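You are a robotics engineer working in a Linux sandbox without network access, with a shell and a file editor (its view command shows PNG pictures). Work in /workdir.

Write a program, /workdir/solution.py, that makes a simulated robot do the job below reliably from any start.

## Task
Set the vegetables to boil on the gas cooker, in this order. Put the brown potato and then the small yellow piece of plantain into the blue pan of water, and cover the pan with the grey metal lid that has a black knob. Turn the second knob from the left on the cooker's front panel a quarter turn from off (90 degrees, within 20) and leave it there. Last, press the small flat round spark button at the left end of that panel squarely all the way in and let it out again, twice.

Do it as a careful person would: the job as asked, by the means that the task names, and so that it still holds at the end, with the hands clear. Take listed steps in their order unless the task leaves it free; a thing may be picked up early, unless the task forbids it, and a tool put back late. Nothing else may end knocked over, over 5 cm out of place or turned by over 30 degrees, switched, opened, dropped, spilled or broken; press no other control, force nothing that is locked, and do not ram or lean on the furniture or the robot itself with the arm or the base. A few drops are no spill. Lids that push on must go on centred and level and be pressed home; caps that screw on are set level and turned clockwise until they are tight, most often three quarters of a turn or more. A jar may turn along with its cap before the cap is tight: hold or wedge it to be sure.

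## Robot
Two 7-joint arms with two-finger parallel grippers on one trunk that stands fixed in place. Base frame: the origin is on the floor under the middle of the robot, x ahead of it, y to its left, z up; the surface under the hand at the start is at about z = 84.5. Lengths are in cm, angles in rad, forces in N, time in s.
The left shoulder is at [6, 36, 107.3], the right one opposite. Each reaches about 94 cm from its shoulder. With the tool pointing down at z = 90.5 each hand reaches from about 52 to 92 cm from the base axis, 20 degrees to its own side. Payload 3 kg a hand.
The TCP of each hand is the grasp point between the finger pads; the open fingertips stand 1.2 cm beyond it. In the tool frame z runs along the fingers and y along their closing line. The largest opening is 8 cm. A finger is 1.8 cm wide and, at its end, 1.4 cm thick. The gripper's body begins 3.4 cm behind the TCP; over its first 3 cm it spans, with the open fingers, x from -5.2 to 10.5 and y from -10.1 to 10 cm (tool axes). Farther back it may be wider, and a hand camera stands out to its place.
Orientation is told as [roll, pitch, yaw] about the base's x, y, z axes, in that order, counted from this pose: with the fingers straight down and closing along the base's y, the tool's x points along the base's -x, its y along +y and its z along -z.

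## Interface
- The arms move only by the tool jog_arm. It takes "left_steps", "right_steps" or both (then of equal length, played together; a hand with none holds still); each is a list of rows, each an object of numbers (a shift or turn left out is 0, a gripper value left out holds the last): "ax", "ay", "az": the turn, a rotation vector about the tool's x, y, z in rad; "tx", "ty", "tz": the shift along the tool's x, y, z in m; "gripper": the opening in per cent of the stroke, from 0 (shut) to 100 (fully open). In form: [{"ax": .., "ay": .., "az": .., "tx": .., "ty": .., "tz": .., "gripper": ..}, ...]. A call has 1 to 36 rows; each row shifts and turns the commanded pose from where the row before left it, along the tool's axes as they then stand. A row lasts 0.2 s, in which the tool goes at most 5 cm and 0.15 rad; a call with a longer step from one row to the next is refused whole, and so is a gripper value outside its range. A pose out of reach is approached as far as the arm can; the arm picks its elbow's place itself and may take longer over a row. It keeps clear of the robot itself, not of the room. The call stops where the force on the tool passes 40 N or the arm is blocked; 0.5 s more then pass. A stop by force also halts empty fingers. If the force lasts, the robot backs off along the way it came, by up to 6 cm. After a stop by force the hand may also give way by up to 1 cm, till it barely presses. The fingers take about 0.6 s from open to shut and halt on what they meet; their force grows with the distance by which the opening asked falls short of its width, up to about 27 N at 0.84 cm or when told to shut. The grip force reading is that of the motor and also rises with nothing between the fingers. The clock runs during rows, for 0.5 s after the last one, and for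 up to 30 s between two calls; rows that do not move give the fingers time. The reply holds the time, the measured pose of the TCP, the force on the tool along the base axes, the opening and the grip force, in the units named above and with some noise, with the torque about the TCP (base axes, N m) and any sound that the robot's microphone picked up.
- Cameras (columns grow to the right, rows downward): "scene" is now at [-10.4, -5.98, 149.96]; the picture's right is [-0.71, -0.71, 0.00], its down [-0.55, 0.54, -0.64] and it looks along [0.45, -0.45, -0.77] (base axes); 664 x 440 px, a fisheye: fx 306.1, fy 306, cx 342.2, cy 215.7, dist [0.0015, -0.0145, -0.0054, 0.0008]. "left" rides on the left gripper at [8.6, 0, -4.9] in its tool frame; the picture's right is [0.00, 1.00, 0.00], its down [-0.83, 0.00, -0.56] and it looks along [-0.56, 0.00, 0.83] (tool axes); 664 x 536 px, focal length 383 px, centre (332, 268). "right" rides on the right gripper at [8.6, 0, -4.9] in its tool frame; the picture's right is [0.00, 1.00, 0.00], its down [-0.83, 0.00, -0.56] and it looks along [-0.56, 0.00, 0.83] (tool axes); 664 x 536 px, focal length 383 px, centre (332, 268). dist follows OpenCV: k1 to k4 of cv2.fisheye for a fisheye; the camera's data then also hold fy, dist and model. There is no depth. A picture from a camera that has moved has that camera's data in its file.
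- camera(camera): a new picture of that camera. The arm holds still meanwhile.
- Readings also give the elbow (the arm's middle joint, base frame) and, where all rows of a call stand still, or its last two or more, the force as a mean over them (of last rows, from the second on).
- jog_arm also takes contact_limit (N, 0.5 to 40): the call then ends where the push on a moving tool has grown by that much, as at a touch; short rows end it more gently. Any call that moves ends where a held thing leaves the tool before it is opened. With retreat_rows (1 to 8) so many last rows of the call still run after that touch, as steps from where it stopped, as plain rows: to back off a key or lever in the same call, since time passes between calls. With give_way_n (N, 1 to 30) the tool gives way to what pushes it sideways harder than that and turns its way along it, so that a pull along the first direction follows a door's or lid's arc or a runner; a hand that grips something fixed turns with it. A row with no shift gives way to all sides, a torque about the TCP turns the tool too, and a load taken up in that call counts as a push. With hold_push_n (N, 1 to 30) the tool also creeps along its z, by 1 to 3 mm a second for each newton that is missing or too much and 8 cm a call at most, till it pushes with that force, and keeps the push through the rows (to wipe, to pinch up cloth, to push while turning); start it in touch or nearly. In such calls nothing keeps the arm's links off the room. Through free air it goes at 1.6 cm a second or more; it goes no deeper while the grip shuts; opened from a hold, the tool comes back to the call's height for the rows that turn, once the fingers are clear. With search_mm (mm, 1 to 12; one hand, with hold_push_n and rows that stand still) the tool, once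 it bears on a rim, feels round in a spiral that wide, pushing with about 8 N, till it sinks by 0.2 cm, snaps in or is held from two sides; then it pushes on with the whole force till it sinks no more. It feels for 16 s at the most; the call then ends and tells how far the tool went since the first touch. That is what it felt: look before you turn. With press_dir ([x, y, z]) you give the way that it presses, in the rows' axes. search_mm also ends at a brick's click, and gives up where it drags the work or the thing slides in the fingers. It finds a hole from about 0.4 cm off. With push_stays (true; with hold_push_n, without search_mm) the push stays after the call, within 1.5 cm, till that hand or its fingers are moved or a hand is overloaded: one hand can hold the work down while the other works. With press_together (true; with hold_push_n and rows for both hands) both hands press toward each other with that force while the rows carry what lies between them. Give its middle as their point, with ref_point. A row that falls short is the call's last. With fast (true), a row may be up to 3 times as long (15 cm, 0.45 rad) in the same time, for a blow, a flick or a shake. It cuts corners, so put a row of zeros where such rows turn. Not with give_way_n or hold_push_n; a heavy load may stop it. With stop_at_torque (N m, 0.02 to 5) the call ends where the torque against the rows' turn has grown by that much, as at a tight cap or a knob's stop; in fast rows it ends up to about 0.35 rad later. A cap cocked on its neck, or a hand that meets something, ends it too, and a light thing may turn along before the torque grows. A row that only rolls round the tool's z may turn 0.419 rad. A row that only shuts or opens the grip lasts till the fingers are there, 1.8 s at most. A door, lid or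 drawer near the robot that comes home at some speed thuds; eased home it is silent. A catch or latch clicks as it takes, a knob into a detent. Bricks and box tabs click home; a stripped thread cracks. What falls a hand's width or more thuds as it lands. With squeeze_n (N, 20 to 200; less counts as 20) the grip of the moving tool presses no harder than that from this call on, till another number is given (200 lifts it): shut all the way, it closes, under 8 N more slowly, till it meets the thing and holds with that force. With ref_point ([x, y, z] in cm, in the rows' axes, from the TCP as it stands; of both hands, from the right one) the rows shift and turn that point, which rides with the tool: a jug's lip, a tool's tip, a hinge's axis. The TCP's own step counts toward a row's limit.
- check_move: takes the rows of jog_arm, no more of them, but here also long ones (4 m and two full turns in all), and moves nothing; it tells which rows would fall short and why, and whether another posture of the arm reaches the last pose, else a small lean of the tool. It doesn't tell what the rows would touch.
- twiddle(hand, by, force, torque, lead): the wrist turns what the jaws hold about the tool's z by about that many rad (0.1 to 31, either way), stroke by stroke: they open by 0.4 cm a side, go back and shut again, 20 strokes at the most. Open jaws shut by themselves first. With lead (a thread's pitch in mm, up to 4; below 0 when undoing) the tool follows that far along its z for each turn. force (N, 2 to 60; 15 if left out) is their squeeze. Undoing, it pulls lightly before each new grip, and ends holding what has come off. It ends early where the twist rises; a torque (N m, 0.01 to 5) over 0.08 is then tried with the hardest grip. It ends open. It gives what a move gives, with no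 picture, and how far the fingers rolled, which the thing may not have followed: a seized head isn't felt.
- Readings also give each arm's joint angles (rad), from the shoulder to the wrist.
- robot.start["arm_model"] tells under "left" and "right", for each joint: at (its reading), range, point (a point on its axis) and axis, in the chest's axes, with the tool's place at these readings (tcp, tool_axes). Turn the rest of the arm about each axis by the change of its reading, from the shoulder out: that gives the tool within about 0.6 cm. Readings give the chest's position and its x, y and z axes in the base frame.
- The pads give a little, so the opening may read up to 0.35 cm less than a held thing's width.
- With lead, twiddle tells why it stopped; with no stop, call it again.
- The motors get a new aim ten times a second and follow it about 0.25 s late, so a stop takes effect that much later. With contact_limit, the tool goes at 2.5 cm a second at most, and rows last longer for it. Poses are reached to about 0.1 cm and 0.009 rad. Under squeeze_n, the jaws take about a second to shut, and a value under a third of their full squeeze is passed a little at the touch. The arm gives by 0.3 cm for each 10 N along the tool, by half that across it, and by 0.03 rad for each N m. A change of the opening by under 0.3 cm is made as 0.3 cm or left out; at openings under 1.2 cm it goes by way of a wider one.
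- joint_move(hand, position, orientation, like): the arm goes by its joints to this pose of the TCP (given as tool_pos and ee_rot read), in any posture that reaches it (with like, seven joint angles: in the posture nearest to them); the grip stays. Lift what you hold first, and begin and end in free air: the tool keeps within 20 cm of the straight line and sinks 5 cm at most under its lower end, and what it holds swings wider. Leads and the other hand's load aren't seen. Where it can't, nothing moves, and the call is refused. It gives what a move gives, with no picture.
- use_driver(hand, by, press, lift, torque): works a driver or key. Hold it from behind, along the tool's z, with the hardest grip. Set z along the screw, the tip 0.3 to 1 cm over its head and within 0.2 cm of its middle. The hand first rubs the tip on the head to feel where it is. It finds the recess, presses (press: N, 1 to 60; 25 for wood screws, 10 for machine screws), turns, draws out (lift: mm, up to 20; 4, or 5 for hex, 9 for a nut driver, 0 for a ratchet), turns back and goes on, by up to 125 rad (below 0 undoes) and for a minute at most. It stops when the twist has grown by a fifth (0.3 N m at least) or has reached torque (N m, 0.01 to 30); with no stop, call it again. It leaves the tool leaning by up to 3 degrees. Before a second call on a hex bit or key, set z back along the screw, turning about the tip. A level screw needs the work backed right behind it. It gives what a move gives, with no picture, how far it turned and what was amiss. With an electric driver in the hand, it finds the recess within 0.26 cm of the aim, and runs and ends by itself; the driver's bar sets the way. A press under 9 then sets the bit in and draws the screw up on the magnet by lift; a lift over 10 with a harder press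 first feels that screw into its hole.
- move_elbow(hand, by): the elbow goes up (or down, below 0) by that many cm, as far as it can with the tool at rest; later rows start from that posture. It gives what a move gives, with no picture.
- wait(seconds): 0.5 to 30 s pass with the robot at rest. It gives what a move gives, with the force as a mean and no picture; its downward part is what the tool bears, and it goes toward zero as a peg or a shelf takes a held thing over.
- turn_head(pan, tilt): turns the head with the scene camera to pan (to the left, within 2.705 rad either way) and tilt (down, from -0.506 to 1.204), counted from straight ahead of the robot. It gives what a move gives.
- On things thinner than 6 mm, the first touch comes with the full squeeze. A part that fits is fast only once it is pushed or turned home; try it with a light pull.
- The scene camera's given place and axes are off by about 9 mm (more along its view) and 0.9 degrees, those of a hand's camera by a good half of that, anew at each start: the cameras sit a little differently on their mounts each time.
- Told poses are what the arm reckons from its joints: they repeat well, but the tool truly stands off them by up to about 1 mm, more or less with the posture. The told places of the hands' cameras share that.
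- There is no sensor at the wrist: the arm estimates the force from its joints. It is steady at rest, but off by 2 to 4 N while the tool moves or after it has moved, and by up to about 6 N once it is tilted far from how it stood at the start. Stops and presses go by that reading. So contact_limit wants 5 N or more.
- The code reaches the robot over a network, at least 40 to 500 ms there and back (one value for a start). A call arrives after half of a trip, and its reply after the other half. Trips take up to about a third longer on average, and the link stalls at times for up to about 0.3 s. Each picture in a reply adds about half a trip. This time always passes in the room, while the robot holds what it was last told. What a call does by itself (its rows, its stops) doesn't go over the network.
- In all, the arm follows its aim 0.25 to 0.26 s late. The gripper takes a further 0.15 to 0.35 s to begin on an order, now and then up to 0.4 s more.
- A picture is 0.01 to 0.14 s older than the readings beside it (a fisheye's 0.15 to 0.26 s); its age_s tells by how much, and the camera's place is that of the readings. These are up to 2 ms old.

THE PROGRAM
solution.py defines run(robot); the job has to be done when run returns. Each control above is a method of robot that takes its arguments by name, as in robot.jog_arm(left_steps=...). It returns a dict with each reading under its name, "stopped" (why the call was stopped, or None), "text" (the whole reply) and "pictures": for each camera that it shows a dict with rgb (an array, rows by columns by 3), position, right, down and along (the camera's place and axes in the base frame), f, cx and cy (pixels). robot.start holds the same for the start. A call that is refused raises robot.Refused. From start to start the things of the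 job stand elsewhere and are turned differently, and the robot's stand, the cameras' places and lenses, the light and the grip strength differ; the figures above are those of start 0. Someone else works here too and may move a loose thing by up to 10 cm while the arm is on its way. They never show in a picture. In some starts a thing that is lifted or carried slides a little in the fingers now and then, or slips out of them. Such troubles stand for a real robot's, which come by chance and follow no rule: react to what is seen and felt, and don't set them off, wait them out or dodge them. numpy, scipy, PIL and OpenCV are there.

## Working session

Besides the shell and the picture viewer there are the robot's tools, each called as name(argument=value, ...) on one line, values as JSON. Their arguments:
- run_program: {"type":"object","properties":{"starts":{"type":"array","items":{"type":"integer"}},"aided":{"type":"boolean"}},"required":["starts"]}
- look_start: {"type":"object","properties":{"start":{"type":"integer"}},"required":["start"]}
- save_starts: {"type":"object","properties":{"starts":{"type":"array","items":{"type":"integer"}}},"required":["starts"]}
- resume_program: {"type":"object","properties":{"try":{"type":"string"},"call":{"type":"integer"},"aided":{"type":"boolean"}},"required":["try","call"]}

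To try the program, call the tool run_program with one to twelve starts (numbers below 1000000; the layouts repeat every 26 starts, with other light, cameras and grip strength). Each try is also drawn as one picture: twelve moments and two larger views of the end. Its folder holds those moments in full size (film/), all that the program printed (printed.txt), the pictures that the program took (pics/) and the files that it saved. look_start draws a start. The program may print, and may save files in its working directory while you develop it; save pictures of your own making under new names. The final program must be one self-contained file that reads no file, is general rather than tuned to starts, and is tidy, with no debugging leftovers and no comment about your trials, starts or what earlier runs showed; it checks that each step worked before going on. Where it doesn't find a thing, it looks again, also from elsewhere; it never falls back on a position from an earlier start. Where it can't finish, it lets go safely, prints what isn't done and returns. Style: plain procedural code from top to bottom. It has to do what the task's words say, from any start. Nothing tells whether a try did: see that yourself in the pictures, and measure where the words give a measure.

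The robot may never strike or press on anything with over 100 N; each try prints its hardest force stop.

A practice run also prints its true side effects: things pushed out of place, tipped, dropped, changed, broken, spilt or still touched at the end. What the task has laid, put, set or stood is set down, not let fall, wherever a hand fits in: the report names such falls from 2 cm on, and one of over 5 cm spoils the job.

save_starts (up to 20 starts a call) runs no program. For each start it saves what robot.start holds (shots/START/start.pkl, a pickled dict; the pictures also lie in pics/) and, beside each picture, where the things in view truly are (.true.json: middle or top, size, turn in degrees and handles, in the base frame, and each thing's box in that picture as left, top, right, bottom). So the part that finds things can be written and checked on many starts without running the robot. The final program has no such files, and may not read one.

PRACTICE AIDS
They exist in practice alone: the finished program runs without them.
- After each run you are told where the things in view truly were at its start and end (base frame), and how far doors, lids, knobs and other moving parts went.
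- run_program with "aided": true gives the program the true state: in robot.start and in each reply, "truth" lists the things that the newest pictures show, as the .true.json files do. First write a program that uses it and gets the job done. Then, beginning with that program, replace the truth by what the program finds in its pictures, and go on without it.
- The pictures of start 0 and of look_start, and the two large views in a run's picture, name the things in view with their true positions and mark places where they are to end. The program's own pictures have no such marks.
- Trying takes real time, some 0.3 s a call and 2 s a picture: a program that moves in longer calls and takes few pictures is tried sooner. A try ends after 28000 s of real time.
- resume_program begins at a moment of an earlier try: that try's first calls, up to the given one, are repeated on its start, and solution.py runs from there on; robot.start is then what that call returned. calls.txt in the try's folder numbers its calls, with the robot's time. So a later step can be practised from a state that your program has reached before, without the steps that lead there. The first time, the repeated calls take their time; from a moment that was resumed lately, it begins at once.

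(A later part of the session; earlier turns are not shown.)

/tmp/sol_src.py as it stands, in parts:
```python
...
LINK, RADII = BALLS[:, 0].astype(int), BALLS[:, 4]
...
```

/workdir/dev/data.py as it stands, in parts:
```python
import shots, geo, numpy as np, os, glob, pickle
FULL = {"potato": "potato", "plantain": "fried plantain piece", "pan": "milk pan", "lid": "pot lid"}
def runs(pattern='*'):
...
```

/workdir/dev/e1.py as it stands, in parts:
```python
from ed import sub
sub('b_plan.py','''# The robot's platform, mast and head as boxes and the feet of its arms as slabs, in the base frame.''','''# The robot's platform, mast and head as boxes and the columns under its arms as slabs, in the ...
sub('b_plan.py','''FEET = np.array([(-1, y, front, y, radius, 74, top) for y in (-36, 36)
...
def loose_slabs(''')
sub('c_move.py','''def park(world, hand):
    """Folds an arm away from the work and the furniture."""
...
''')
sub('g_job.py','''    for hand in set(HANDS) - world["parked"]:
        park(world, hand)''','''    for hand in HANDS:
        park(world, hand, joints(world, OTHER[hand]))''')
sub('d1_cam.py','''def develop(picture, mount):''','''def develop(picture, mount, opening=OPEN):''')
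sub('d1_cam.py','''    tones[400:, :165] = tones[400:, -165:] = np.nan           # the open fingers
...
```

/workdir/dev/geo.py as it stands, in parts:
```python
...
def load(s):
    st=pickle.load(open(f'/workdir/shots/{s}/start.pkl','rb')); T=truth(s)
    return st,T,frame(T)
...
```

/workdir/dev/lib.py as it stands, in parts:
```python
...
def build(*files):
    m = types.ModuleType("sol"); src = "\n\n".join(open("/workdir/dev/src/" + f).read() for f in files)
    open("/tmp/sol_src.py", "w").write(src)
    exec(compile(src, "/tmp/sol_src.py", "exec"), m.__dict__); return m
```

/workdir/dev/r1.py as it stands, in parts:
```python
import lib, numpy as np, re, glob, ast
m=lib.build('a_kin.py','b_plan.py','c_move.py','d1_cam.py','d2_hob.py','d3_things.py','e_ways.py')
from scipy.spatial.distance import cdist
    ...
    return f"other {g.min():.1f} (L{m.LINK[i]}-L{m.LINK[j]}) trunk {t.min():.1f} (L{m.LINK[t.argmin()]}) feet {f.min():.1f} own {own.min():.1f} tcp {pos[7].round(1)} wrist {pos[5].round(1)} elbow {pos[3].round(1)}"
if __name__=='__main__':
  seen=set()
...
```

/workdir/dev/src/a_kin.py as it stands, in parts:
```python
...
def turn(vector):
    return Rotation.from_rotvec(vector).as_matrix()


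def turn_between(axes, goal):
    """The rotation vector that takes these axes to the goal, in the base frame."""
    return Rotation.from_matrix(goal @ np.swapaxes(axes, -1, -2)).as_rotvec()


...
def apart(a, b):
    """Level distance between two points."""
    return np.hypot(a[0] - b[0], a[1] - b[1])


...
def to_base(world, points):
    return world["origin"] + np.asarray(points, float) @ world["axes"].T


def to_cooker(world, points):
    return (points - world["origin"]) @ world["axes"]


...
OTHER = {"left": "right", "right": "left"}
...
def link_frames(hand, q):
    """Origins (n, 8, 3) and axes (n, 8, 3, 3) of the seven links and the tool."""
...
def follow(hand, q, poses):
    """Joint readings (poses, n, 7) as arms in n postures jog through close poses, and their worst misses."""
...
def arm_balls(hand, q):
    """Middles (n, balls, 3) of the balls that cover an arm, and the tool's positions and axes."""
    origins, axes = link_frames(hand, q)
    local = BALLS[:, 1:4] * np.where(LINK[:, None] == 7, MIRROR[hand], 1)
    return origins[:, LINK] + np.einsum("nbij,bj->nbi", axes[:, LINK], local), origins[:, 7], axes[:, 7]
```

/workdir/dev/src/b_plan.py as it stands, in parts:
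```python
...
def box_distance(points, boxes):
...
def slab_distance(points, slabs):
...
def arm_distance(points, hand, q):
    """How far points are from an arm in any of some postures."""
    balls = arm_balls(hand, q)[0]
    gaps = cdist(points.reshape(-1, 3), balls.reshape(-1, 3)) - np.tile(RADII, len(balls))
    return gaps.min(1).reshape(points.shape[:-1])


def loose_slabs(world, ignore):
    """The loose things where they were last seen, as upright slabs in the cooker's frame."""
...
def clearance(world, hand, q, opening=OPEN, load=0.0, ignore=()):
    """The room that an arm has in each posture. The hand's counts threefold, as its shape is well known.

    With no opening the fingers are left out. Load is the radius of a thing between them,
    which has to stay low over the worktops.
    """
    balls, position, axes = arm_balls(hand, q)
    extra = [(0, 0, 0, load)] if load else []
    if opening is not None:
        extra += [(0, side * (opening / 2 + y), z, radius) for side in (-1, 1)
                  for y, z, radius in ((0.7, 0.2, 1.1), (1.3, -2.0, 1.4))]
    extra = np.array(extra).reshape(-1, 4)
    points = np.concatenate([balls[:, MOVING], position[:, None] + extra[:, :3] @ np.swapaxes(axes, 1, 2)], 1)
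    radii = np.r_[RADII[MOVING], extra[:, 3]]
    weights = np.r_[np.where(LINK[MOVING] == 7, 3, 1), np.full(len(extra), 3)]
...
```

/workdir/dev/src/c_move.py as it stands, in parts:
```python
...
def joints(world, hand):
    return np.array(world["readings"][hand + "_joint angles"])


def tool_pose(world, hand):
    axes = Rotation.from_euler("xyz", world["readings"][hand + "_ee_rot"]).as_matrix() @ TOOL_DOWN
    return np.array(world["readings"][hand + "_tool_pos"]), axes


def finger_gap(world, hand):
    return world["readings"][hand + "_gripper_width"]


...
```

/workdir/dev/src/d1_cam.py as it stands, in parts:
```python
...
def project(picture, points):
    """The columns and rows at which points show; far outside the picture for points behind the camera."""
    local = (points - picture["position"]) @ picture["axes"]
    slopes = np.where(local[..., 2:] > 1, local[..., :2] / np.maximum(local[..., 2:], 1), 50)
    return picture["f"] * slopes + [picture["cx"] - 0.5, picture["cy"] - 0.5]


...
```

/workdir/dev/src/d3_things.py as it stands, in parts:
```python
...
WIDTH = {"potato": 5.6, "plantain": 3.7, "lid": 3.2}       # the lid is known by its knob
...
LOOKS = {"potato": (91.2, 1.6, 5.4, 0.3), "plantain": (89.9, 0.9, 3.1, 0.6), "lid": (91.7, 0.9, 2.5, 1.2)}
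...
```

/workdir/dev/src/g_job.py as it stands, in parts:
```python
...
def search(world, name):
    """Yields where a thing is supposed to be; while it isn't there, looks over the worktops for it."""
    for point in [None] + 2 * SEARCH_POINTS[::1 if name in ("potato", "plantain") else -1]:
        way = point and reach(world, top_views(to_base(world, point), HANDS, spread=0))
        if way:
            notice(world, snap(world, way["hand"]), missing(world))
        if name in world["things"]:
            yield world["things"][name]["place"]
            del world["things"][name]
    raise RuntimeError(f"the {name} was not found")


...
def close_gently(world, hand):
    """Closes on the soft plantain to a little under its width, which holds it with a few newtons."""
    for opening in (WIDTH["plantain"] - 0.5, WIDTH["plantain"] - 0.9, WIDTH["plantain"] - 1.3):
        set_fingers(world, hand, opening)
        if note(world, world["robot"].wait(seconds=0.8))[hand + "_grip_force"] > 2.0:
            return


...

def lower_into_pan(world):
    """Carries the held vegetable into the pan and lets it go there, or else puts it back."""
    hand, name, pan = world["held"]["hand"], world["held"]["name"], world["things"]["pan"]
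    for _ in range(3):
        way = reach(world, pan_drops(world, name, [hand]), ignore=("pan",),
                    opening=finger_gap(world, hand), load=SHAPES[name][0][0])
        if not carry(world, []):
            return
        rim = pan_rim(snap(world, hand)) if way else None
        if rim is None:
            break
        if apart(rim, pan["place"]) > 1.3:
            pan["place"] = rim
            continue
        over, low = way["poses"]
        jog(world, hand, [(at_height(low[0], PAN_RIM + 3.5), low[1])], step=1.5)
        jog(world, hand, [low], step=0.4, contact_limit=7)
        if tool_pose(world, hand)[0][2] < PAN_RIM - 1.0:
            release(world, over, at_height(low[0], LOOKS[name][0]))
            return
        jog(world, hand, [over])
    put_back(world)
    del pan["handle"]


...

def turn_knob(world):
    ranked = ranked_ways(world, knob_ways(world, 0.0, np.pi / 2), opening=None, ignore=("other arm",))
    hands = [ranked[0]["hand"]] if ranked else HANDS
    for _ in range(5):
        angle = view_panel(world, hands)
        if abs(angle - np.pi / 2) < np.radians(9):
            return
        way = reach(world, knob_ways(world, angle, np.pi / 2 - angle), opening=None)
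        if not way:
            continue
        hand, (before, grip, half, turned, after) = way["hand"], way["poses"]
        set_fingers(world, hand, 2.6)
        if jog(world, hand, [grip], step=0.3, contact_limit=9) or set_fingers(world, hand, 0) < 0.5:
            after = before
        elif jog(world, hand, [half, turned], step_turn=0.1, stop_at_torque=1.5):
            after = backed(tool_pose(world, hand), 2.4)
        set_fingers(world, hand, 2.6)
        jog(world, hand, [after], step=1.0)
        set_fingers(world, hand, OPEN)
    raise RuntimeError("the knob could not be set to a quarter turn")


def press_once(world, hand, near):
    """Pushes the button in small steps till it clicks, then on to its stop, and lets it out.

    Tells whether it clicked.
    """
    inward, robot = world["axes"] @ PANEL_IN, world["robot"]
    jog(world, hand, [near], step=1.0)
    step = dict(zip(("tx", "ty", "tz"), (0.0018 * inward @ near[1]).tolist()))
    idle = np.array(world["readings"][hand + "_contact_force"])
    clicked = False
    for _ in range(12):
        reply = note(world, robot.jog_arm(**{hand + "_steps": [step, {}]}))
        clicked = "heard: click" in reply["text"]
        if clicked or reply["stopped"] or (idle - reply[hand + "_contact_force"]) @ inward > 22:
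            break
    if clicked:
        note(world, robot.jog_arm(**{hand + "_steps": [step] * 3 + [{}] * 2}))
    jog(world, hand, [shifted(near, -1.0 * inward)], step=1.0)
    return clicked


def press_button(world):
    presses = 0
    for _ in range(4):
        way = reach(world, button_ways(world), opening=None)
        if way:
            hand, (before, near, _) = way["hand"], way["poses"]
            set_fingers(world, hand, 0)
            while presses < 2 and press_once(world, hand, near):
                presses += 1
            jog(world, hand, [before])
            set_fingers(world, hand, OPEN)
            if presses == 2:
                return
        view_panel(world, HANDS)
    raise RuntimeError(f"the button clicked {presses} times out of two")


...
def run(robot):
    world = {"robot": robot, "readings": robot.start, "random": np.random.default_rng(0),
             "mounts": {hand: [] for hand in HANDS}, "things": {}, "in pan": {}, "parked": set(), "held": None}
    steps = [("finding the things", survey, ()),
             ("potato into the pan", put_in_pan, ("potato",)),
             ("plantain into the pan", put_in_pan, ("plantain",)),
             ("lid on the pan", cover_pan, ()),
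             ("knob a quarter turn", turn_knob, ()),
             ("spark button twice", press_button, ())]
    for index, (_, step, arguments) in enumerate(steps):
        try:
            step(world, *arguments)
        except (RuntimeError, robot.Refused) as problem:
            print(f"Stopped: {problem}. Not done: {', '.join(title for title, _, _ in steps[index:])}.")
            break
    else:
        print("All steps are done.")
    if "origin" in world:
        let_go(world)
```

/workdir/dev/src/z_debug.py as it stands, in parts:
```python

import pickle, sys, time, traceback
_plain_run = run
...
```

```bash
cd /workdir/dev; cat > fake.py <<'E'
"""Kinematic stand-in for testing the planner and the job logic with stubbed vision."""
import lib, geo, numpy as np, sys, time, pickle
from scipy.spatial.transform import Rotation
m=lib.build('a_kin.py','b_plan.py','c_move.py','d1_cam.py','d2_hob.py','d3_things.py','e_ways.py','g_job.py')
class Refused(Exception): pass
class Fake:
    Refused=Refused
    def __init__(s,n,seed=None):
        st,T,(o,R)=geo.load(n); s.w=dict(origin=o,axes=R)
        s.q={h:np.array(st[h+'_joint angles']) for h in m.HANDS}; s.gap={h:8.0 for h in m.HANDS}
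        L={k:m.to_cooker(s.w,np.array(T[v]['centre'])) for k,v in (('potato','potato'),('plantain','fried plantain piece')) if v in T}
        s.closing=np.radians(T['potato']['yaw']+97) if 'potato' in T else 0.3
        rng=np.random.default_rng(seed or 0)
        if seed or len(L)<2:
            while True:
                L={'potato':np.array([rng.uniform(4,39),rng.uniform(30,44),91.2]),'plantain':np.array([rng.uniform(3,39),rng.uniform(29,45),89.9])}
                if m.apart(*L.values())>8: break
            s.closing=rng.uniform(0,6.28)
        if seed:
            s.w['origin']=o+np.r_[rng.uniform(-1.5,1.5,2),0]; s.w['axes']=R@m.turn(m.UP*rng.uniform(-.03,.03))
        L['pan']=np.array([18.5,6.3,96.1]); L['lid']=np.array([26,-17.3,91.7])
        s.things={k:m.to_base(s.w,v) for k,v in L.items()}; s.local=L
        s.held=None; s.knob=0; s.clicks=0; s.calls=0; s.events=[]; s.down=False; s.onknob=None; s.worst=(99,None); s.joint=0
        s.start=s.reply()
    def pose(s,h): o,a=m.link_frames(h,s.q[h]); return o[0,7],a[0,7]
    def reply(s,stopped=None,text=''):
        r=dict(stopped=stopped,text=text); s.calls+=1
        for h in m.HANDS:
            p,a=s.pose(h); r[h+'_tool_pos']=p.tolist(); r[h+'_ee_rot']=Rotation.from_matrix(a@m.TOOL_DOWN).as_euler('xyz').tolist()
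            r[h+'_joint angles']=s.q[h].tolist(); r[h+'_gripper_width']=s.gap[h]; r[h+'_grip_force']=7.0 if s.held else 0; r[h+'_contact_force']=[0,0,0]
        return r
    def check(s,h,qs):
        w=dict(s.w,things={n:dict(place=np.array([500,0,90.])) for n in m.SHAPES},held=None,readings=s.reply()); w['in pan']={}; s.calls-=1
        c=m.clearance(w,h,qs,opening=None).min()
        if c<s.worst[0]: s.worst=(round(c,1),h,[f.name for f in __import__('traceback').extract_stack()][3:-2])
    def joint_move(s,hand,position,orientation,like):
        like=np.array(like); qs=np.linspace(s.q[hand],like,12); s.joint+=1
        g=(m.arm_distance(m.arm_balls(hand,qs)[0],m.OTHER[hand],s.q[m.OTHER[hand]])-m.RADII).min()
        if g<0: s.events.append('refused'); raise Refused('no way')
        s.check(hand,qs); s.q[hand]=like; s.carry(hand); return s.reply()
    def carry(s,h):
        if s.held and s.held[0]==h: s.things[s.held[1]]=s.pose(h)[0]+s.held[2]
    def wait(s,seconds): return s.reply()
    def jog_arm(s,left_steps=None,right_steps=None,**k):
        h='left' if left_steps else 'right'; p,a=s.pose(h); text=''; qs=[s.q[h]]; stop=None
        for row in left_steps or right_steps:
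            if 'gripper' in row:
                want=row['gripper']*8/100
                if want<s.gap[h] and not s.held:
                    for n,w in m.WIDTH.items():
                        if np.linalg.norm(s.things[n]-p)<2 and want<w: s.held=(h,n,s.things[n]-p); want=w
                    if np.linalg.norm(m.to_cooker(s.w,p)-m.KNOB)<3 and want<1: s.onknob=a; want=1.0
                elif s.held and s.held[0]==h and want>s.gap[h]:
                    n=s.held[1]; s.held=None
                    if n!='lid': s.things[n][2]=m.LOOKS[n][0]
                elif s.onknob is not None and want>s.gap[h]:
                    s.knob+=m.turn_between(s.onknob,a)@(s.w['axes']@m.PANEL_IN); s.onknob=None
                s.gap[h]=want; continue
            p=p+a@np.array([row.get(x,0) for x in ('tx','ty','tz')])*100; a=a@m.turn([row.get(x,0) for x in ('ax','ay','az')])
            s.q[h]=np.clip(m.follow(h,s.q[h][None],[(p,a),(p,a)])[0][-1,0],m.LOW,m.HIGH); qs.append(s.q[h]); s.carry(h)
            if s.held and s.held[1]=='lid' and m.apart(s.things['lid'],s.things['pan'])<1 and s.things['lid'][2]<100.3: stop='contact'; break
            d=m.to_cooker(s.w,p+1.2*a[:,2])-m.BUTTON; down=np.linalg.norm(d)<1.5 and d@m.PANEL_IN>0.13
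            if down and not s.down: s.clicks+=1; text='heard: click'
            s.down=down
        s.check(h,np.array(qs)); return s.reply(stop,text)
def stub(F):
    def cam(h): p,a=F.pose(h); return dict(position=p+a@m.CAMERA_PLACE,axes=a@m.CAMERA_AXES,f=383,cx=332,cy=268,hand=h)
    def shows(pic,x): c=m.project(pic,x); return 20<c[0]<640 and 20<c[1]<510
    m.snap=lambda w,h: cam(h); m.first_pictures=lambda w: (cam(h) for h in m.HANDS)
    m.find_hob=lambda p:(0.25,F.w['origin'],F.w['axes'])
    m.glimpse=lambda w,p,n,z=None: F.things[n].copy() if shows(p,F.things[n]) else None
    m.pan_rim=lambda p: F.things['pan'].copy() if shows(p,F.things['pan']) or m.apart(p['position'],F.things['pan'])<14 else None
    m.pan_handle=lambda ps,rim: -F.w['axes'][:,1]
    m.sight=lambda w,p,n,near: dict(place=F.things[n].copy(),outline=1,eye=p['position']) if shows(p,F.things[n]) else None
    m.measure=lambda n,ss: dict(place=F.things[n].copy(),closing=F.closing if n=='potato' else None)
    m.plantain_in_hand=lambda w,h: bool(F.held); m.read_panel=lambda w,p: F.knob
    if not hasattr(m,'plain_reach'): m.plain_reach=m.reach
    def reach(w,ways,**fit):
        r=m.plain_reach(w,ways,**fit); who=[f.name for f in __import__('traceback').extract_stack()][-5:-1]
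        if r is None: F.events.append('None:'+'>'.join(who[-3:]))
        elif who[-1] in ('take','lower_into_pan','turn_knob','press_button'): F.costs.append(f"{who[-1][:4]}{r['hand'][0]}{r['total']:.0f}")
        return r
    m.reach=reach; F.costs=[]
def trial(n,seed=None):
    F=Fake(n,seed); stub(F); t=time.process_time()
    import io,contextlib; out=io.StringIO()
    with contextlib.redirect_stdout(out): m.run(F)
    print(n,seed,'OK' if 'All steps' in out.getvalue() else out.getvalue()[:60],'calls',F.calls,'j',F.joint,'cpu %.0f'%(time.process_time()-t),*F.costs,F.events,F.worst if F.worst[0]<0.6 else F.worst[0],flush=True)
    return F
if __name__=='__main__':
    for a in sys.argv[1:]:
        n,_,seed=a.partition(':'); trial(int(n),int(seed) if seed else None)
E
export OMP_NUM_THREADS=1 OPENBLAS_NUM_THREADS=1; (timeout 550 python fake.py 0 1 2 3 4 5 6 7 8 9 10 11 12 > /tmp/f1.txt 2>&1 &  timeout 550 python fake.py 13 14 15 16 17 18 19 20 21 22 23 24 25 > /tmp/f2.txt 2>&1; wait); cat /tmp/f1.txt /tmp/f2.txt | cut -c1-300
```

```text
0 None OK calls 130 j 40 cpu 13 taker1 lower1 taker1 lower1 taker2 turnl9 presl1 [] 1.3
1 None OK calls 136 j 49 cpu 13 taker1 lower1 taker1 lower1 taker2 turnr4 presr5 [] 2.0
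2 None OK calls 164 j 78 cpu 55 takel4 lowel2 takel6 lowel5 taker2 turnl1 presl0 ['None:inspect>look_round>reach_view'] (np.float64(0.1), 'left', ['put_in_pan', 'view_pan', 'look_round', 'reach_view', 'reach', 'reach', 'park', 'travel'])
3 None OK calls 158 j 72 cpu 55 takel2 lowel1 taker2 lower1 taker2 turnl2 presl1 ['None:inspect>look_round>reach_view', 'None:inspect>look_round>reach_view'] (np.float64(-0.1), 'left', ['put_in_pan', 'view_pan', 'look_round', 'reach_view', 'reach', 'reach', 'park', 'travel'])
4 None OK calls 144 j 57 cpu 17 takel6 lowel4 taker2 lower1 taker2 turnl1 presl0 [] (np.float64(-2.0), 'left', ['survey', 'search', 'reach', 'reach', 'park', 'travel'])
5 None OK calls 195 j 93 cpu 75 takel1 takel1 lowel1 takel3 lowel1 taker2 turnr2 presr1 ['None:run>put_in_pan>lower_into_pan', 'None:inspect>look_round>reach_view'] 0.9
6 None OK calls 164 j 78 cpu 56 takel1 lowel1 taker3 lower1 taker2 turnl1 presl0 ['None:inspect>look_round>reach_view', 'None:inspect>look_round>reach_view', 'None:inspect>look_round>reach_view'] 0.7
7 None OK calls 136 j 48 cpu 24 takel1 lowel1 takel1 lowel2 taker2 turnr2 presr1 [] 1.8
8 None OK calls 127 j 40 cpu 13 takel2 lowel1 takel2 lowel1 taker2 turnr1 presr1 [] (np.float64(0.4), 'left', ['put_in_pan', 'view_pan', 'look_round', 'reach_view', 'reach', 'reach', 'travel'])
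9 None OK calls 142 j 55 cpu 22 takel6 lowel5 taker3 lower1 taker2 turnl2 presl1 [] 2.1
10 None OK calls 128 j 38 cpu 13 taker1 lower1 taker1 lower1 taker2 turnl3 presl1 [] (np.float64(-0.1), 'left', ['put_in_pan', 'view_pan', 'look_round', 'reach_view', 'reach', 'reach', 'park', 'travel'])
11 None OK calls 119 j 29 cpu 9 takel1 lowel1 takel2 lowel2 taker2 turnr1 presr1 [] 2.4
12 None OK calls 138 j 51 cpu 16 taker1 lower1 takel9 lowel7 taker2 turnl1 presl0 [] (np.float64(-1.5), 'left', ['put_in_pan', 'view_pan', 'look_round', 'reach_view', 'reach', 'reach', 'park', 'travel'])
13 None OK calls 138 j 34 cpu 13 taker19 taker3 lower1 taker1 lower1 taker6 turnr2 presr3 [] 1.1
14 None OK calls 185 j 61 cpu 35 takel3 lowel1 takel2 takel2 takel2 lowel3 taker2 turnr1 presr1 ['None:run>put_in_pan>lower_into_pan', 'None:run>put_in_pan>lower_into_pan'] 1.7
15 None OK calls 157 j 70 cpu 44 takel1 lowel1 takel4 lowel3 taker2 turnl2 presl1 [] (np.float64(0.0), 'left', ['put_in_pan', 'view_pan', 'look_round', 'reach_view', 'reach', 'reach', 'park', 'travel'])
16 None OK calls 126 j 35 cpu 12 takel13 lowel6 taker8 lower5 taker3 turnr2 presr1 [] 2.5
17 None OK calls 153 j 66 cpu 32 takel1 lowel1 takel3 lowel3 taker2 turnl2 presl1 [] (np.float64(-0.7), 'left', ['put_in_pan', 'view_pan', 'look_round', 'reach_view', 'reach', 'reach', 'park', 'travel'])
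18 None OK calls 147 j 60 cpu 31 takel1 lowel1 takel4 lowel4 taker2 turnl2 presl1 [] (np.float64(0.5), 'left', ['put_in_pan', 'view_pan', 'look_round', 'reach_view', 'reach', 'reach', 'park', 'travel'])
19 None OK calls 139 j 49 cpu 21 taker2 lower1 taker1 lower1 taker2 turnl3 presl1 [] 1.1
20 None OK calls 135 j 44 cpu 25 taker2 lower1 takel4 lowel3 taker2 turnl1 presl0 [] (np.float64(0.3), 'left', ['put_in_pan', 'view_pan', 'look_round', 'reach_view', 'reach', 'reach', 'park', 'travel'])
21 None OK calls 153 j 66 cpu 58 takel2 lowel1 takel3 lowel3 taker2 turnl2 presl1 [] (np.float64(0.3), 'left', ['put_in_pan', 'view_pan', 'look_round', 'reach_view', 'reach', 'reach', 'park', 'travel'])
22 None OK calls 124 j 35 cpu 11 takel3 lowel1 takel1 lowel1 taker2 turnr1 presr1 [] (np.float64(0.0), 'left', ['put_in_pan', 'view_pan', 'look_round', 'reach_view', 'reach', 'reach', 'travel'])
23 None OK calls 151 j 63 cpu 40 takel1 lowel1 takel3 lowel3 taker2 turnl2 presl1 [] 1.9
24 None OK calls 229 j 88 cpu 194 takel1 takel1 takel1 takel1 lowel1 takel4 lowel3 taker2 turnl2 presl1 ['None:run>put_in_pan>lower_into_pan', 'None:run>put_in_pan>lower_into_pan', 'None:run>put_in_pan>lower_into_pan'] (np.float64(0.2), 'left', ['put_in_pan', 'view_pan', 'look_round', 'reach_view', 
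25 None OK calls 119 j 28 cpu 8 takel1 lowel1 takel2 lowel2 taker2 turnr1 presr1 [] 2.7
```

```bash
cd /workdir/dev; cat > r3.py <<'E'
import fake, numpy as np, sys, traceback, time
m=fake.m
def parts(w,hand,q,opening=8.0):
    b=m.arm_balls(hand,q)[0][0]; loc=m.to_cooker(w,b); r=m.RADII; mv=m.MOVING
    d={}
    for i,x in enumerate(m.FURNITURE): d['furn%d'%i]=(m.box_distance(loc,[x])-r)*np.where(m.LINK==7,3,1)
    for i,x in enumerate(m.DOORS): d['door%d'%i]=m.slab_distance(loc,[x])-r
    for i,x in enumerate(m.TRUNK): d['trunk%d'%i]=m.box_distance(b,[x])-r
    d['col']=m.slab_distance(b,m.COLUMNS)-r
    d['other']=m.arm_distance(b,m.OTHER[hand],m.joints(w,m.OTHER[hand]))-1-r
    d['loose']=(m.slab_distance(loc,m.loose_slabs(w,()))-r)*np.where(m.LINK==7,3,1)
    k=sorted(d,key=lambda k:d[k][mv].min())[:2]; return [f"{x} L{m.LINK[mv][d[x][mv].argmin()]} {d[x][mv].min():.1f}" for x in k]
route=m.route
def spy(w,hand,goal,shunned,**fit):
    t=time.process_time(); r=route(w,hand,goal,shunned,**fit)
    q=m.joints(w,hand)
    if r is None or m.clearance(w,hand,q[None],**fit)[0]<0.6:
        print('  route',r and len(r),hand,[f.name for f in traceback.extract_stack()][-7:-2],'%.1fs'%(time.process_time()-t),fit,'\n     from',q.round(2),m.clearance(w,hand,q[None],**fit).round(1),parts(w,hand,q[None]),'\n     to',goal.round(2),m.clearance(w,hand,goal[None],**fit).round(1),parts(w,hand,goal[None]),'other',m.joints(w,m.OTHER[hand]).round(1))
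    return r
m.route=spy
if __name__=='__main__':
  for a in sys.argv[1:]:
    n,_,seed=a.partition(':'); fake.trial(int(n),int(seed) if seed else None)
E
export OMP_NUM_THREADS=1 OPENBLAS_NUM_THREADS=1; (python r3.py 4 12 14 3 > /tmp/f1.txt 2>&1 & python r3.py 5 > /tmp/f2.txt 2>&1; wait); cat /tmp/f1.txt /tmp/f2.txt | cut -c1-220
```

```text
4 None OK calls 144 j 57 cpu 18 takel6 lowel4 taker2 lower1 taker2 turnl1 presl0 [] (np.float64(-2.0), 'left', ['survey', 'search', 'reach', 'reach', 'park', 'travel'])
12 None OK calls 138 j 51 cpu 18 taker1 lower1 takel9 lowel7 taker2 turnl1 presl0 [] (np.float64(-1.5), 'left', ['put_in_pan', 'view_pan', 'look_round', 'reach_view', 'reach', 'reach', 'park', 'travel'])
14 None OK calls 185 j 61 cpu 38 takel3 lowel1 takel2 takel2 takel2 lowel3 taker2 turnr1 presr1 ['None:run>put_in_pan>lower_into_pan', 'None:run>put_in_pan>lower_into_pan'] 1.7
3 None OK calls 158 j 72 cpu 52 takel2 lowel1 taker2 lower1 taker2 turnl2 presl1 ['None:inspect>look_round>reach_view', 'None:inspect>look_round>reach_view'] (np.float64(-0.1), 'left', ['put_in_pan', 'view_pan', 'look_ro
5 None OK calls 195 j 93 cpu 80 takel1 takel1 lowel1 takel3 lowel1 taker2 turnr2 presr1 ['None:run>put_in_pan>lower_into_pan', 'None:inspect>look_round>reach_view'] 0.9
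```

```bash
cd /workdir/dev; sed -i "s/'other',m.joints(w,m.OTHER\[hand\]).round(1))/'other',m.joints(w,m.OTHER[hand]).round(1),file=sys.stderr)/" r3.py
export OMP_NUM_THREADS=1 OPENBLAS_NUM_THREADS=1; (python r3.py 4 12 14 3 > /tmp/f1.txt 2>&1 & python r3.py 5 > /tmp/f2.txt 2>&1; wait); cat /tmp/f1.txt /tmp/f2.txt | cut -c1-220
```

```text
  route 2 left ['survey', 'search', 'reach', 'reach', 'park'] 0.0s {} 
     from [ 0.46 -0.7  -0.8   2.22 -0.48  1.47 -0.15] [-2.] ['door2 L5 -2.0', 'col L2 8.3'] 
     to [-0.8 -0.5  0.   2.6  0.   1.3 -0.8] [7.5] ['door2 L4 7.5', 'trunk2 L2 8.2'] other [-0.1 -0.3 -0.   2.1 -0.   1.4 -0.1]
  route None right ['look_round', 'reach_view', 'reach', 'reach', 'park'] 2.2s {} 
     from [-0.39  0.62  0.87  1.51 -0.49  1.24 -2.07] [2.9] ['door0 L5 2.9', 'furn13 L5 4.1'] 
     to [-2.  -0.5  0.   2.6  0.   1.3 -0.8] [6.6] ['furn11 L5 6.6', 'trunk2 L3 7.4'] other [-0.8 -0.5  0.   2.6  0.   1.3 -0.8]
4 None OK calls 144 j 57 cpu 15 takel6 lowel4 taker2 lower1 taker2 turnl1 presl0 [] (np.float64(-2.0), 'left', ['survey', 'search', 'reach', 'reach', 'park', 'travel'])
  route 3 left ['look_round', 'reach_view', 'reach', 'reach', 'park'] 0.1s {} 
     from [ 0.54 -0.33  0.15  2.02  0.05  1.44  0.67] [-1.5] ['door1 L7 -1.5', 'col L2 10.4'] 
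     to [-0.8 -0.5  0.   2.6  0.   1.3 -0.8] [7.5] ['door2 L4 7.5', 'trunk2 L2 8.2'] other [ 0.1 -0.1  0.   1.9  0.   1.4  0.1]
  route None right ['inspect', 'look_round', 'reach_view', 'reach', 'reach'] 2.0s {'ignore': (), 'opening': 8.0} 
     from [-2.  -0.5  0.   2.6  0.   1.3 -0.8] [6.6] ['furn11 L5 6.6', 'trunk2 L3 7.4'] 
     to [-0.21  0.62  0.38  1.42 -0.78  1.06 -1.86] [7.] ['door0 L5 7.0', 'furn13 L5 7.0'] other [-0.8 -0.5  0.   2.6  0.   1.3 -0.8]
12 None OK calls 138 j 51 cpu 15 taker1 lower1 takel9 lowel7 taker2 turnl1 presl0 [] (np.float64(-1.5), 'left', ['put_in_pan', 'view_pan', 'look_round', 'reach_view', 'reach', 'reach', 'park', 'travel'])
  route None left ['run', 'put_in_pan', 'lower_into_pan', 'reach', 'reach'] 1.8s {'ignore': (), 'opening': 3.7, 'load': 1.9} 
     from [ 2.1  -0.66 -2.    1.87 -0.69  1.08 -1.14] [7.5] ['door1 L4 7.5', 'col L2 8.4'] 
     to [ 0.79  0.99 -0.71  0.8   0.58  1.49 -1.97] [3.9] ['door0 L5 3.9', 'furn13 L5 5.9'] other [-0.4 -0.5  0.   2.6  0.   1.3 -0.8]
  route None left ['run', 'put_in_pan', 'lower_into_pan', 'reach', 'reach'] 2.2s {'ignore': (), 'opening': 3.7, 'load': 1.9} 
     from [ 2.1  -0.66 -2.    1.87 -0.69  1.08 -1.14] [7.5] ['door1 L4 7.5', 'col L2 8.4'] 
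     to [ 0.82  1.02 -0.8   0.8   0.66  1.51  1.15] [3.9] ['door0 L5 3.9', 'furn13 L5 5.9'] other [-0.4 -0.5  0.   2.6  0.   1.3 -0.8]
  route None left ['run', 'put_in_pan', 'lower_into_pan', 'reach', 'reach'] 2.2s {'ignore': (), 'opening': 3.7, 'load': 1.9} 
     from [ 2.1  -0.66 -2.    1.87 -0.69  1.08 -1.14] [7.5] ['door1 L4 7.5', 'col L2 8.4'] 
     to [ 0.49  1.02 -0.04  0.59  0.03  1.53 -1.45] [3.9] ['door0 L5 3.9', 'furn13 L5 5.4'] other [-0.4 -0.5  0.   2.6  0.   1.3 -0.8]
  route None left ['run', 'put_in_pan', 'lower_into_pan', 'reach', 'reach'] 2.5s {'ignore': (), 'opening': 3.7, 'load': 1.9} 
     from [ 2.1  -0.66 -2.    1.87 -0.69  1.08 -1.14] [7.5] ['door1 L4 7.5', 'col L2 8.4'] 
     to [ 0.52  1.03 -0.13  0.59  0.11  1.53  1.67] [3.9] ['door0 L5 3.9', 'furn13 L5 5.4'] other [-0.4 -0.5  0.   2.6  0.   1.3 -0.8]
  route None left ['run', 'put_in_pan', 'lower_into_pan', 'reach', 'reach'] 2.2s {'ignore': (), 'opening': 3.7, 'load': 1.9} 
     from [ 2.1  -0.67 -1.99  1.87 -0.7   1.08 -2.18] [7.7] ['door1 L4 7.7', 'col L2 8.4'] 
     to [ 0.79  0.99 -0.71  0.8   0.58  1.49 -1.97] [3.9] ['door0 L5 3.9', 'furn13 L5 5.9'] other [-0.4 -0.5  0.   2.6  0.   1.3 -0.8]
  route None left ['run', 'put_in_pan', 'lower_into_pan', 'reach', 'reach'] 2.4s {'ignore': (), 'opening': 3.7, 'load': 1.9} 
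     from [ 2.1  -0.67 -1.99  1.87 -0.7   1.08 -2.18] [7.7] ['door1 L4 7.7', 'col L2 8.4'] 
     to [ 0.82  1.02 -0.8   0.8   0.66  1.51  1.15] [3.9] ['door0 L5 3.9', 'furn13 L5 5.9'] other [-0.4 -0.5  0.   2.6  0.   1.3 -0.8]
  route None left ['run', 'put_in_pan', 'lower_into_pan', 'reach', 'reach'] 2.2s {'ignore': (), 'opening': 3.7, 'load': 1.9} 
     from [ 2.1  -0.67 -1.99  1.87 -0.7   1.08 -2.18] [7.7] ['door1 L4 7.7', 'col L2 8.4'] 
     to [ 0.49  1.02 -0.04  0.59  0.03  1.53 -1.45] [3.9] ['door0 L5 3.9', 'furn13 L5 5.4'] other [-0.4 -0.5  0.   2.6  0.   1.3 -0.8]
  route None left ['run', 'put_in_pan', 'lower_into_pan', 'reach', 'reach'] 2.3s {'ignore': (), 'opening': 3.7, 'load': 1.9} 
     from [ 2.1  -0.67 -1.99  1.87 -0.7   1.08 -2.18] [7.7] ['door1 L4 7.7', 'col L2 8.4'] 
     to [ 0.52  1.03 -0.13  0.59  0.11  1.53  1.67] [3.9] ['door0 L5 3.9', 'furn13 L5 5.4'] other [-0.4 -0.5  0.   2.6  0.   1.3 -0.8]
  route None left ['run', 'put_in_pan', 'lower_into_pan', 'reach', 'reach'] 1.9s {'ignore': (), 'opening': 3.7, 'load': 1.9} 
     from [ 2.1  -0.67 -1.99  1.87 -0.7   1.08 -2.18] [7.7] ['door1 L4 7.7', 'col L2 8.4'] 
     to [ 0.79  0.99 -0.71  0.8   0.58  1.49 -1.97] [3.9] ['door0 L5 3.9', 'furn13 L5 5.9'] other [-0.4 -0.5  0.   2.6  0.   1.3 -0.8]
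14 None OK calls 185 j 61 cpu 34 takel3 lowel1 takel2 takel2 takel2 lowel3 taker2 turnr1 presr1 ['None:run>put_in_pan>lower_into_pan', 'None:run>put_in_pan>lower_into_pan'] 1.7
  route 2 left ['look_round', 'reach_view', 'reach', 'reach', 'park'] 0.8s {} 
     from [ 0.37 -0.49  0.17  2.02  0.08  1.6   0.52] [-0.1] ['door1 L7 -0.1', 'col L2 9.3'] 
     to [-1.2 -0.5  0.   2.6  0.   1.3 -0.8] [9.3] ['col L2 9.3', 'trunk2 L3 10.0'] other [ 0.1 -0.1  0.1  1.8  0.   1.4  0.2]
  route None right ['look_round', 'reach_view', 'reach', 'reach', 'park'] 3.1s {} 
     from [-0.35  0.07  0.73  2.32 -0.21  0.11 -2.98] [11.6] ['col L2 11.6', 'furn15 L3 13.8'] 
     to [-2.  -0.9  0.   2.7  0.   1.4 -0.8] [7.3] ['trunk2 L3 7.3', 'furn11 L5 7.9'] other [-1.2 -0.5  0.   2.6  0.   1.3 -0.8]
  route None right ['look_round', 'reach_view', 'reach', 'reach', 'park'] 2.9s {} 
     from [-0.35  0.07  0.73  2.32 -0.21  0.11 -2.98] [11.6] ['col L2 11.6', 'furn15 L3 13.8'] 
     to [-2.4 -0.5  0.   2.6  0.   1.3 -0.8] [5.5] ['furn11 L5 5.5', 'trunk2 L3 9.2'] other [-1.2 -0.5  0.   2.6  0.   1.3 -0.8]
  route None right ['look_round', 'reach_view', 'reach', 'reach', 'park'] 3.1s {} 
     from [-0.35  0.07  0.73  2.32 -0.21  0.11 -2.98] [11.6] ['col L2 11.6', 'furn15 L3 13.8'] 
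     to [-2.2 -0.9  0.   2.7  0.   1.4 -0.8] [7.9] ['col L2 7.9', 'furn15 L5 9.0'] other [-1.2 -0.5  0.   2.6  0.   1.3 -0.8]
  route None right ['look_round', 'reach_view', 'reach', 'reach', 'park'] 2.9s {} 
     from [-0.35  0.07  0.73  2.32 -0.21  0.11 -2.98] [11.6] ['col L2 11.6', 'furn15 L3 13.8'] 
     to [-2.4 -0.9  0.   2.7  0.   1.4 -0.8] [7.9] ['col L2 7.9', 'furn15 L5 9.0'] other [-1.2 -0.5  0.   2.6  0.   1.3 -0.8]
  route None right ['put_in_pan', 'take', 'reach', 'reach', 'park'] 3.0s {} 
     from [-0.35  0.07  0.73  2.32 -0.21  0.11 -2.98] [11.6] ['col L2 11.6', 'furn15 L3 13.8'] 
     to [-2.  -0.9  0.   2.7  0.   1.4 -0.8] [7.3] ['trunk2 L3 7.3', 'furn11 L5 7.9'] other [-0.3  0.6  0.4  1.7 -0.7  0.3 -2.7]
  route None right ['put_in_pan', 'take', 'reach', 'reach', 'park'] 3.0s {} 
     from [-0.35  0.07  0.73  2.32 -0.21  0.11 -2.98] [11.6] ['col L2 11.6', 'furn15 L3 13.8'] 
     to [-2.4 -0.5  0.   2.6  0.   1.3 -0.8] [5.5] ['furn11 L5 5.5', 'trunk2 L3 9.2'] other [-0.3  0.6  0.4  1.7 -0.7  0.3 -2.7]
  route None right ['inspect', 'look_round', 'reach_view', 'reach', 'reach'] 2.2s {'ignore': (), 'opening': 8.0} 
     from [-2.2 -0.9  0.   2.7  0.   1.4 -0.8] [7.9] ['col L2 7.9', 'furn15 L5 9.0'] 
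     to [ 0.33  0.7   0.66  1.51 -0.85  0.69 -2.61] [8.3] ['col L2 8.3', 'door1 L5 9.3'] other [-1.2 -0.5  0.   2.6  0.   1.3 -0.8]
  route None right ['inspect', 'look_round', 'reach_view', 'reach', 'reach'] 2.2s {'ignore': (), 'opening': 8.0} 
     from [-2.2 -0.9  0.   2.7  0.   1.4 -0.8] [7.9] ['col L2 7.9', 'furn15 L5 9.0'] 
     to [ 0.99  0.9  -0.11  0.97 -0.41  1.1  -2.09] [7.9] ['col L2 7.9', 'door1 L5 8.9'] other [-1.2 -0.5  0.   2.6  0.   1.3 -0.8]
  route None right ['inspect', 'look_round', 'reach_view', 'reach', 'reach'] 2.2s {'ignore': (), 'opening': 8.0} 
     from [-2.2 -0.9  0.   2.7  0.   1.4 -0.8] [7.9] ['col L2 7.9', 'furn15 L5 9.0'] 
     to [ 0.33  0.7   0.66  1.51 -0.85  0.69 -2.61] [8.3] ['col L2 8.3', 'door1 L5 9.3'] other [-1.2 -0.5  0.   2.6  0.   1.3 -0.8]
  route None right ['inspect', 'look_round', 'reach_view', 'reach', 'reach'] 2.2s {'ignore': (), 'opening': 8.0} 
     from [-2.2 -0.9  0.   2.7  0.   1.4 -0.8] [7.9] ['col L2 7.9', 'furn15 L5 9.0'] 
     to [ 0.99  0.9  -0.11  0.97 -0.41  1.1  -2.09] [7.9] ['col L2 7.9', 'door1 L5 8.9'] other [-1.2 -0.5  0.   2.6  0.   1.3 -0.8]
  route None right ['put_in_pan', 'locate', 'search', 'reach', 'reach'] 2.1s {'ignore': (), 'opening': 8.0} 
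     from [-2.2 -0.9  0.   2.7  0.   1.4 -0.8] [7.9] ['col L2 7.9', 'furn15 L5 9.0'] 
     to [ 0.11  0.69  0.86  1.51 -0.77  0.68 -2.72] [5.6] ['door0 L5 5.6', 'door1 L5 5.7'] other [-1.2 -0.5  0.   2.6  0.   1.3 -0.8]
  route None right ['put_in_pan', 'locate', 'search', 'reach', 'reach'] 2.0s {'ignore': (), 'opening': 8.0} 
     from [-2.2 -0.9  0.   2.7  0.   1.4 -0.8] [7.9] ['col L2 7.9', 'furn15 L5 9.0'] 
     to [-1.53 -1.08  1.87  1.22  0.72  1.02 -2.55] [2.7] ['door1 L5 2.7', 'col L2 8.1'] other [-1.2 -0.5  0.   2.6  0.   1.3 -0.8]
  route None right ['inspect', 'look_round', 'reach_view', 'reach', 'reach'] 2.2s {'ignore': (), 'opening': 8.0} 
     from [-1.79 -1.31  1.5   1.18  1.89  1.63  1.79] [2.7] ['door0 L5 2.7', 'door1 L4 3.9'] 
     to [ 0.99  0.9  -0.11  0.97 -0.41  1.1  -2.09] [7.9] ['col L2 7.9', 'door1 L5 8.9'] other [-1.2 -0.5  0.   2.6  0.   1.3 -0.8]
3 None OK calls 158 j 72 cpu 51 takel2 lowel1 taker2 lower1 taker2 turnl2 presl1 ['None:inspect>look_round>reach_view', 'None:inspect>look_round>reach_view'] (np.float64(-0.1), 'left', ['put_in_pan', 'view_pan', 'look_ro
  route None right ['look_round', 'reach_view', 'reach', 'reach', 'park'] 2.9s {} 
     from [-1.84  0.21  2.12  2.48 -0.75  0.13 -2.56] [11.2] ['col L2 11.2', 'furn15 L3 12.7'] 
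     to [-2.4 -0.5  0.   2.6  0.   1.3 -0.8] [9.2] ['trunk2 L3 9.2', 'col L2 9.3'] other [-1.  -0.5  0.   2.6  0.   1.3 -0.8]
  route None right ['look_round', 'reach_view', 'reach', 'reach', 'park'] 3.0s {} 
     from [-1.84  0.21  2.12  2.48 -0.75  0.13 -2.56] [11.2] ['col L2 11.2', 'furn15 L3 12.7'] 
     to [-2.2 -0.5  0.   2.6  0.   1.3 -0.8] [5.5] ['furn11 L5 5.5', 'trunk2 L3 8.0'] other [-1.  -0.5  0.   2.6  0.   1.3 -0.8]
  route None right ['look_round', 'reach_view', 'reach', 'reach', 'park'] 2.8s {} 
     from [-1.84  0.21  2.12  2.48 -0.75  0.13 -2.56] [11.2] ['col L2 11.2', 'furn15 L3 12.7'] 
     to [-2.  -0.9  0.   2.7  0.   1.4 -0.8] [7.3] ['trunk2 L3 7.3', 'col L2 7.9'] other [-1.  -0.5  0.   2.6  0.   1.3 -0.8]
  route None right ['look_round', 'reach_view', 'reach', 'reach', 'park'] 2.7s {} 
     from [-1.84  0.21  2.12  2.48 -0.75  0.13 -2.56] [11.2] ['col L2 11.2', 'furn15 L3 12.7'] 
     to [-2.2 -0.9  0.   2.7  0.   1.4 -0.8] [7.9] ['col L2 7.9', 'furn15 L5 9.1'] other [-1.  -0.5  0.   2.6  0.   1.3 -0.8]
  route None right ['put_in_pan', 'take', 'reach', 'reach', 'park'] 2.7s {} 
     from [-1.84  0.21  2.12  2.48 -0.75  0.13 -2.56] [5.2] ['other L7 5.2', 'col L2 11.2'] 
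     to [-2.4 -0.5  0.   2.6  0.   1.3 -0.8] [9.2] ['trunk2 L3 9.2', 'col L2 9.3'] other [ 2.6 -0.9 -1.6  1.9 -1.3  1.9 -0.6]
  route None right ['put_in_pan', 'take', 'reach', 'reach', 'park'] 2.8s {} 
     from [-1.84  0.21  2.12  2.48 -0.75  0.13 -2.56] [5.2] ['other L7 5.2', 'col L2 11.2'] 
     to [-2.2 -0.5  0.   2.6  0.   1.3 -0.8] [5.5] ['furn11 L5 5.5', 'trunk2 L3 8.0'] other [ 2.6 -0.9 -1.6  1.9 -1.3  1.9 -0.6]
  route None left ['run', 'put_in_pan', 'lower_into_pan', 'reach', 'reach'] 1.8s {'ignore': (), 'opening': 5.6, 'load': 3.7} 
     from [ 2.   -1.04 -1.55  2.09 -1.09  1.33  0.88] [5.2] ['door2 L3 5.2', 'col L2 8.0'] 
     to [ 0.92  0.84 -0.41  0.97  0.31  1.38  0.75] [3.9] ['door0 L5 3.9', 'door1 L3 5.4'] other [-2.  -0.9  0.   2.7  0.   1.4 -0.8]
  route None left ['run', 'put_in_pan', 'lower_into_pan', 'reach', 'reach'] 1.6s {'ignore': (), 'opening': 5.6, 'load': 3.7} 
     from [ 2.   -1.04 -1.55  2.09 -1.09  1.33  0.88] [5.2] ['door2 L3 5.2', 'col L2 8.0'] 
     to [ 0.9   0.81 -0.37  1.02  0.27  1.36  0.4 ] [3.9] ['door0 L5 3.9', 'door1 L3 4.6'] other [-2.  -0.9  0.   2.7  0.   1.4 -0.8]
  route None left ['run', 'put_in_pan', 'lower_into_pan', 'reach', 'reach'] 1.9s {'ignore': (), 'opening': 5.6, 'load': 3.7} 
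     from [ 2.   -1.04 -1.55  2.09 -1.09  1.33  0.88] [5.2] ['door2 L3 5.2', 'col L2 8.0'] 
     to [ 0.93  0.89 -0.45  0.9   0.35  1.42  1.09] [3.9] ['door0 L5 3.9', 'furn13 L5 5.8'] other [-2.  -0.9  0.   2.7  0.   1.4 -0.8]
  route None left ['run', 'put_in_pan', 'lower_into_pan', 'reach', 'reach'] 1.8s {'ignore': (), 'opening': 5.6, 'load': 3.7} 
     from [ 2.   -1.04 -1.55  2.09 -1.09  1.33  0.88] [5.2] ['door2 L3 5.2', 'col L2 8.0'] 
     to [ 0.87  0.79 -0.33  1.04  0.24  1.35  0.05] [3.9] ['door0 L5 3.9', 'door1 L3 4.0'] other [-2.  -0.9  0.   2.7  0.   1.4 -0.8]
  route None left ['run', 'put_in_pan', 'lower_into_pan', 'reach', 'reach'] 1.8s {'ignore': (), 'opening': 5.6, 'load': 3.7} 
     from [ 2.03 -0.61 -1.73  2.14 -0.72  1.03 -2.47] [5.] ['door2 L3 5.0', 'col L2 8.7'] 
     to [ 1.07  0.89 -0.71  1.    0.54  1.41 -2.84] [3.9] ['door0 L5 3.9', 'furn13 L5 5.9'] other [-2.  -0.9  0.   2.7  0.   1.4 -0.8]
  route None left ['look_round', 'reach_view', 'reach', 'reach', 'park'] 2.5s {} 
     from [ 1.91  0.92 -1.34  1.77  0.52  0.69 -2.45] [7.9] ['col L2 7.9', 'trunk1 L2 9.1'] 
     to [-1.  -0.5  0.   2.6  0.   1.3 -0.8] [6.6] ['door2 L4 6.6', 'col L2 9.3'] other [-2.4 -0.5  0.   2.6  0.   1.3 -0.8]
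  route None right ['inspect', 'look_round', 'reach_view', 'reach', 'reach'] 2.4s {'ignore': (), 'opening': 8.0} 
     from [-2.4 -0.5  0.   2.6  0.   1.3 -0.8] [9.2] ['trunk2 L3 9.2', 'col L2 9.3'] 
     to [-2.11 -0.72  2.06  1.72  0.24  0.82 -2.38] [7.] ['door0 L5 7.0', 'furn13 L5 7.1'] other [-1.2 -0.5  0.   2.6  0.   1.3 -0.8]
  route None right ['inspect', 'look_round', 'reach_view', 'reach', 'reach'] 2.4s {'ignore': (), 'opening': 8.0} 
     from [-2.4 -0.5  0.   2.6  0.   1.3 -0.8] [9.2] ['trunk2 L3 9.2', 'col L2 9.3'] 
     to [-0.83  0.38  0.94  2.02 -0.86  0.54 -2.49] [10.1] ['col L2 10.1', 'furn13 L5 10.9'] other [-1.2 -0.5  0.   2.6  0.   1.3 -0.8]
  route None right ['inspect', 'look_round', 'reach_view', 'reach', 'reach'] 2.4s {'ignore': (), 'opening': 8.0} 
     from [-2.4 -0.5  0.   2.6  0.   1.3 -0.8] [9.2] ['trunk2 L3 9.2', 'col L2 9.3'] 
     to [-0.77  0.4   0.7   1.82  0.29  0.98  1.27] [7.5] ['furn13 L5 7.5', 'col L2 9.9'] other [-1.2 -0.5  0.   2.6  0.   1.3 -0.8]
  route None right ['inspect', 'look_round', 'reach_view', 'reach', 'reach'] 2.3s {'ignore': (), 'opening': 8.0} 
     from [-2.4 -0.5  0.   2.6  0.   1.3 -0.8] [9.2] ['trunk2 L3 9.2', 'col L2 9.3'] 
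     to [-1.98 -0.53  1.84  2.04  1.17  0.84  1.56] [9.1] ['col L2 9.1', 'door0 L4 11.1'] other [-1.2 -0.5  0.   2.6  0.   1.3 -0.8]
  route None right ['inspect', 'look_round', 'reach_view', 'reach', 'reach'] 2.1s {'ignore': (), 'opening': 8.0} 
     from [-2.4 -0.5  0.   2.6  0.   1.3 -0.8] [9.2] ['trunk2 L3 9.2', 'col L2 9.3'] 
     to [-2.11 -0.72  2.06  1.72  0.24  0.82 -2.38] [7.] ['door0 L5 7.0', 'furn13 L5 7.1'] other [-1.2 -0.5  0.   2.6  0.   1.3 -0.8]
  route None right ['inspect', 'look_round', 'reach_view', 'reach', 'reach'] 2.3s {'ignore': (), 'opening': 8.0} 
     from [-2.4 -0.5  0.   2.6  0.   1.3 -0.8] [9.2] ['trunk2 L3 9.2', 'col L2 9.3'] 
     to [-0.83  0.38  0.94  2.02 -0.86  0.54 -2.49] [10.1] ['col L2 10.1', 'furn13 L5 10.9'] other [-1.2 -0.5  0.   2.6  0.   1.3 -0.8]
  route None right ['inspect', 'look_round', 'reach_view', 'reach', 'reach'] 2.3s {'ignore': (), 'opening': 8.0} 
     from [-2.4 -0.5  0.   2.6  0.   1.3 -0.8] [9.2] ['trunk2 L3 9.2', 'col L2 9.3'] 
     to [-0.77  0.4   0.7   1.82  0.29  0.98  1.27] [7.5] ['furn13 L5 7.5', 'col L2 9.9'] other [-1.2 -0.5  0.   2.6  0.   1.3 -0.8]
  route None right ['<module>', 'trial', 'run', 'let_go', 'park'] 2.3s {} 
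     from [-1.32 -0.76  2.37  2.4  -1.92  0.83  0.05] [1.2] ['trunk1 L2 6.9', 'col L2 8.1'] 
     to [-2.4 -0.5  0.   2.6  0.   1.3 -0.8] [9.2] ['trunk2 L3 9.2', 'col L2 9.3'] other [-1.2 -0.5  0.   2.6  0.   1.3 -0.8]
  route None right ['<module>', 'trial', 'run', 'let_go', 'park'] 2.4s {} 
     from [-1.32 -0.76  2.37  2.4  -1.92  0.83  0.05] [1.2] ['trunk1 L2 6.9', 'col L2 8.1'] 
     to [-2.2 -0.5  0.   2.6  0.   1.3 -0.8] [5.5] ['furn11 L5 5.5', 'trunk2 L3 8.0'] other [-1.2 -0.5  0.   2.6  0.   1.3 -0.8]
5 None OK calls 195 j 93 cpu 72 takel1 takel1 lowel1 takel3 lowel1 taker2 turnr2 presr1 ['None:run>put_in_pan>lower_into_pan', 'None:inspect>look_round>reach_view'] 0.9
```

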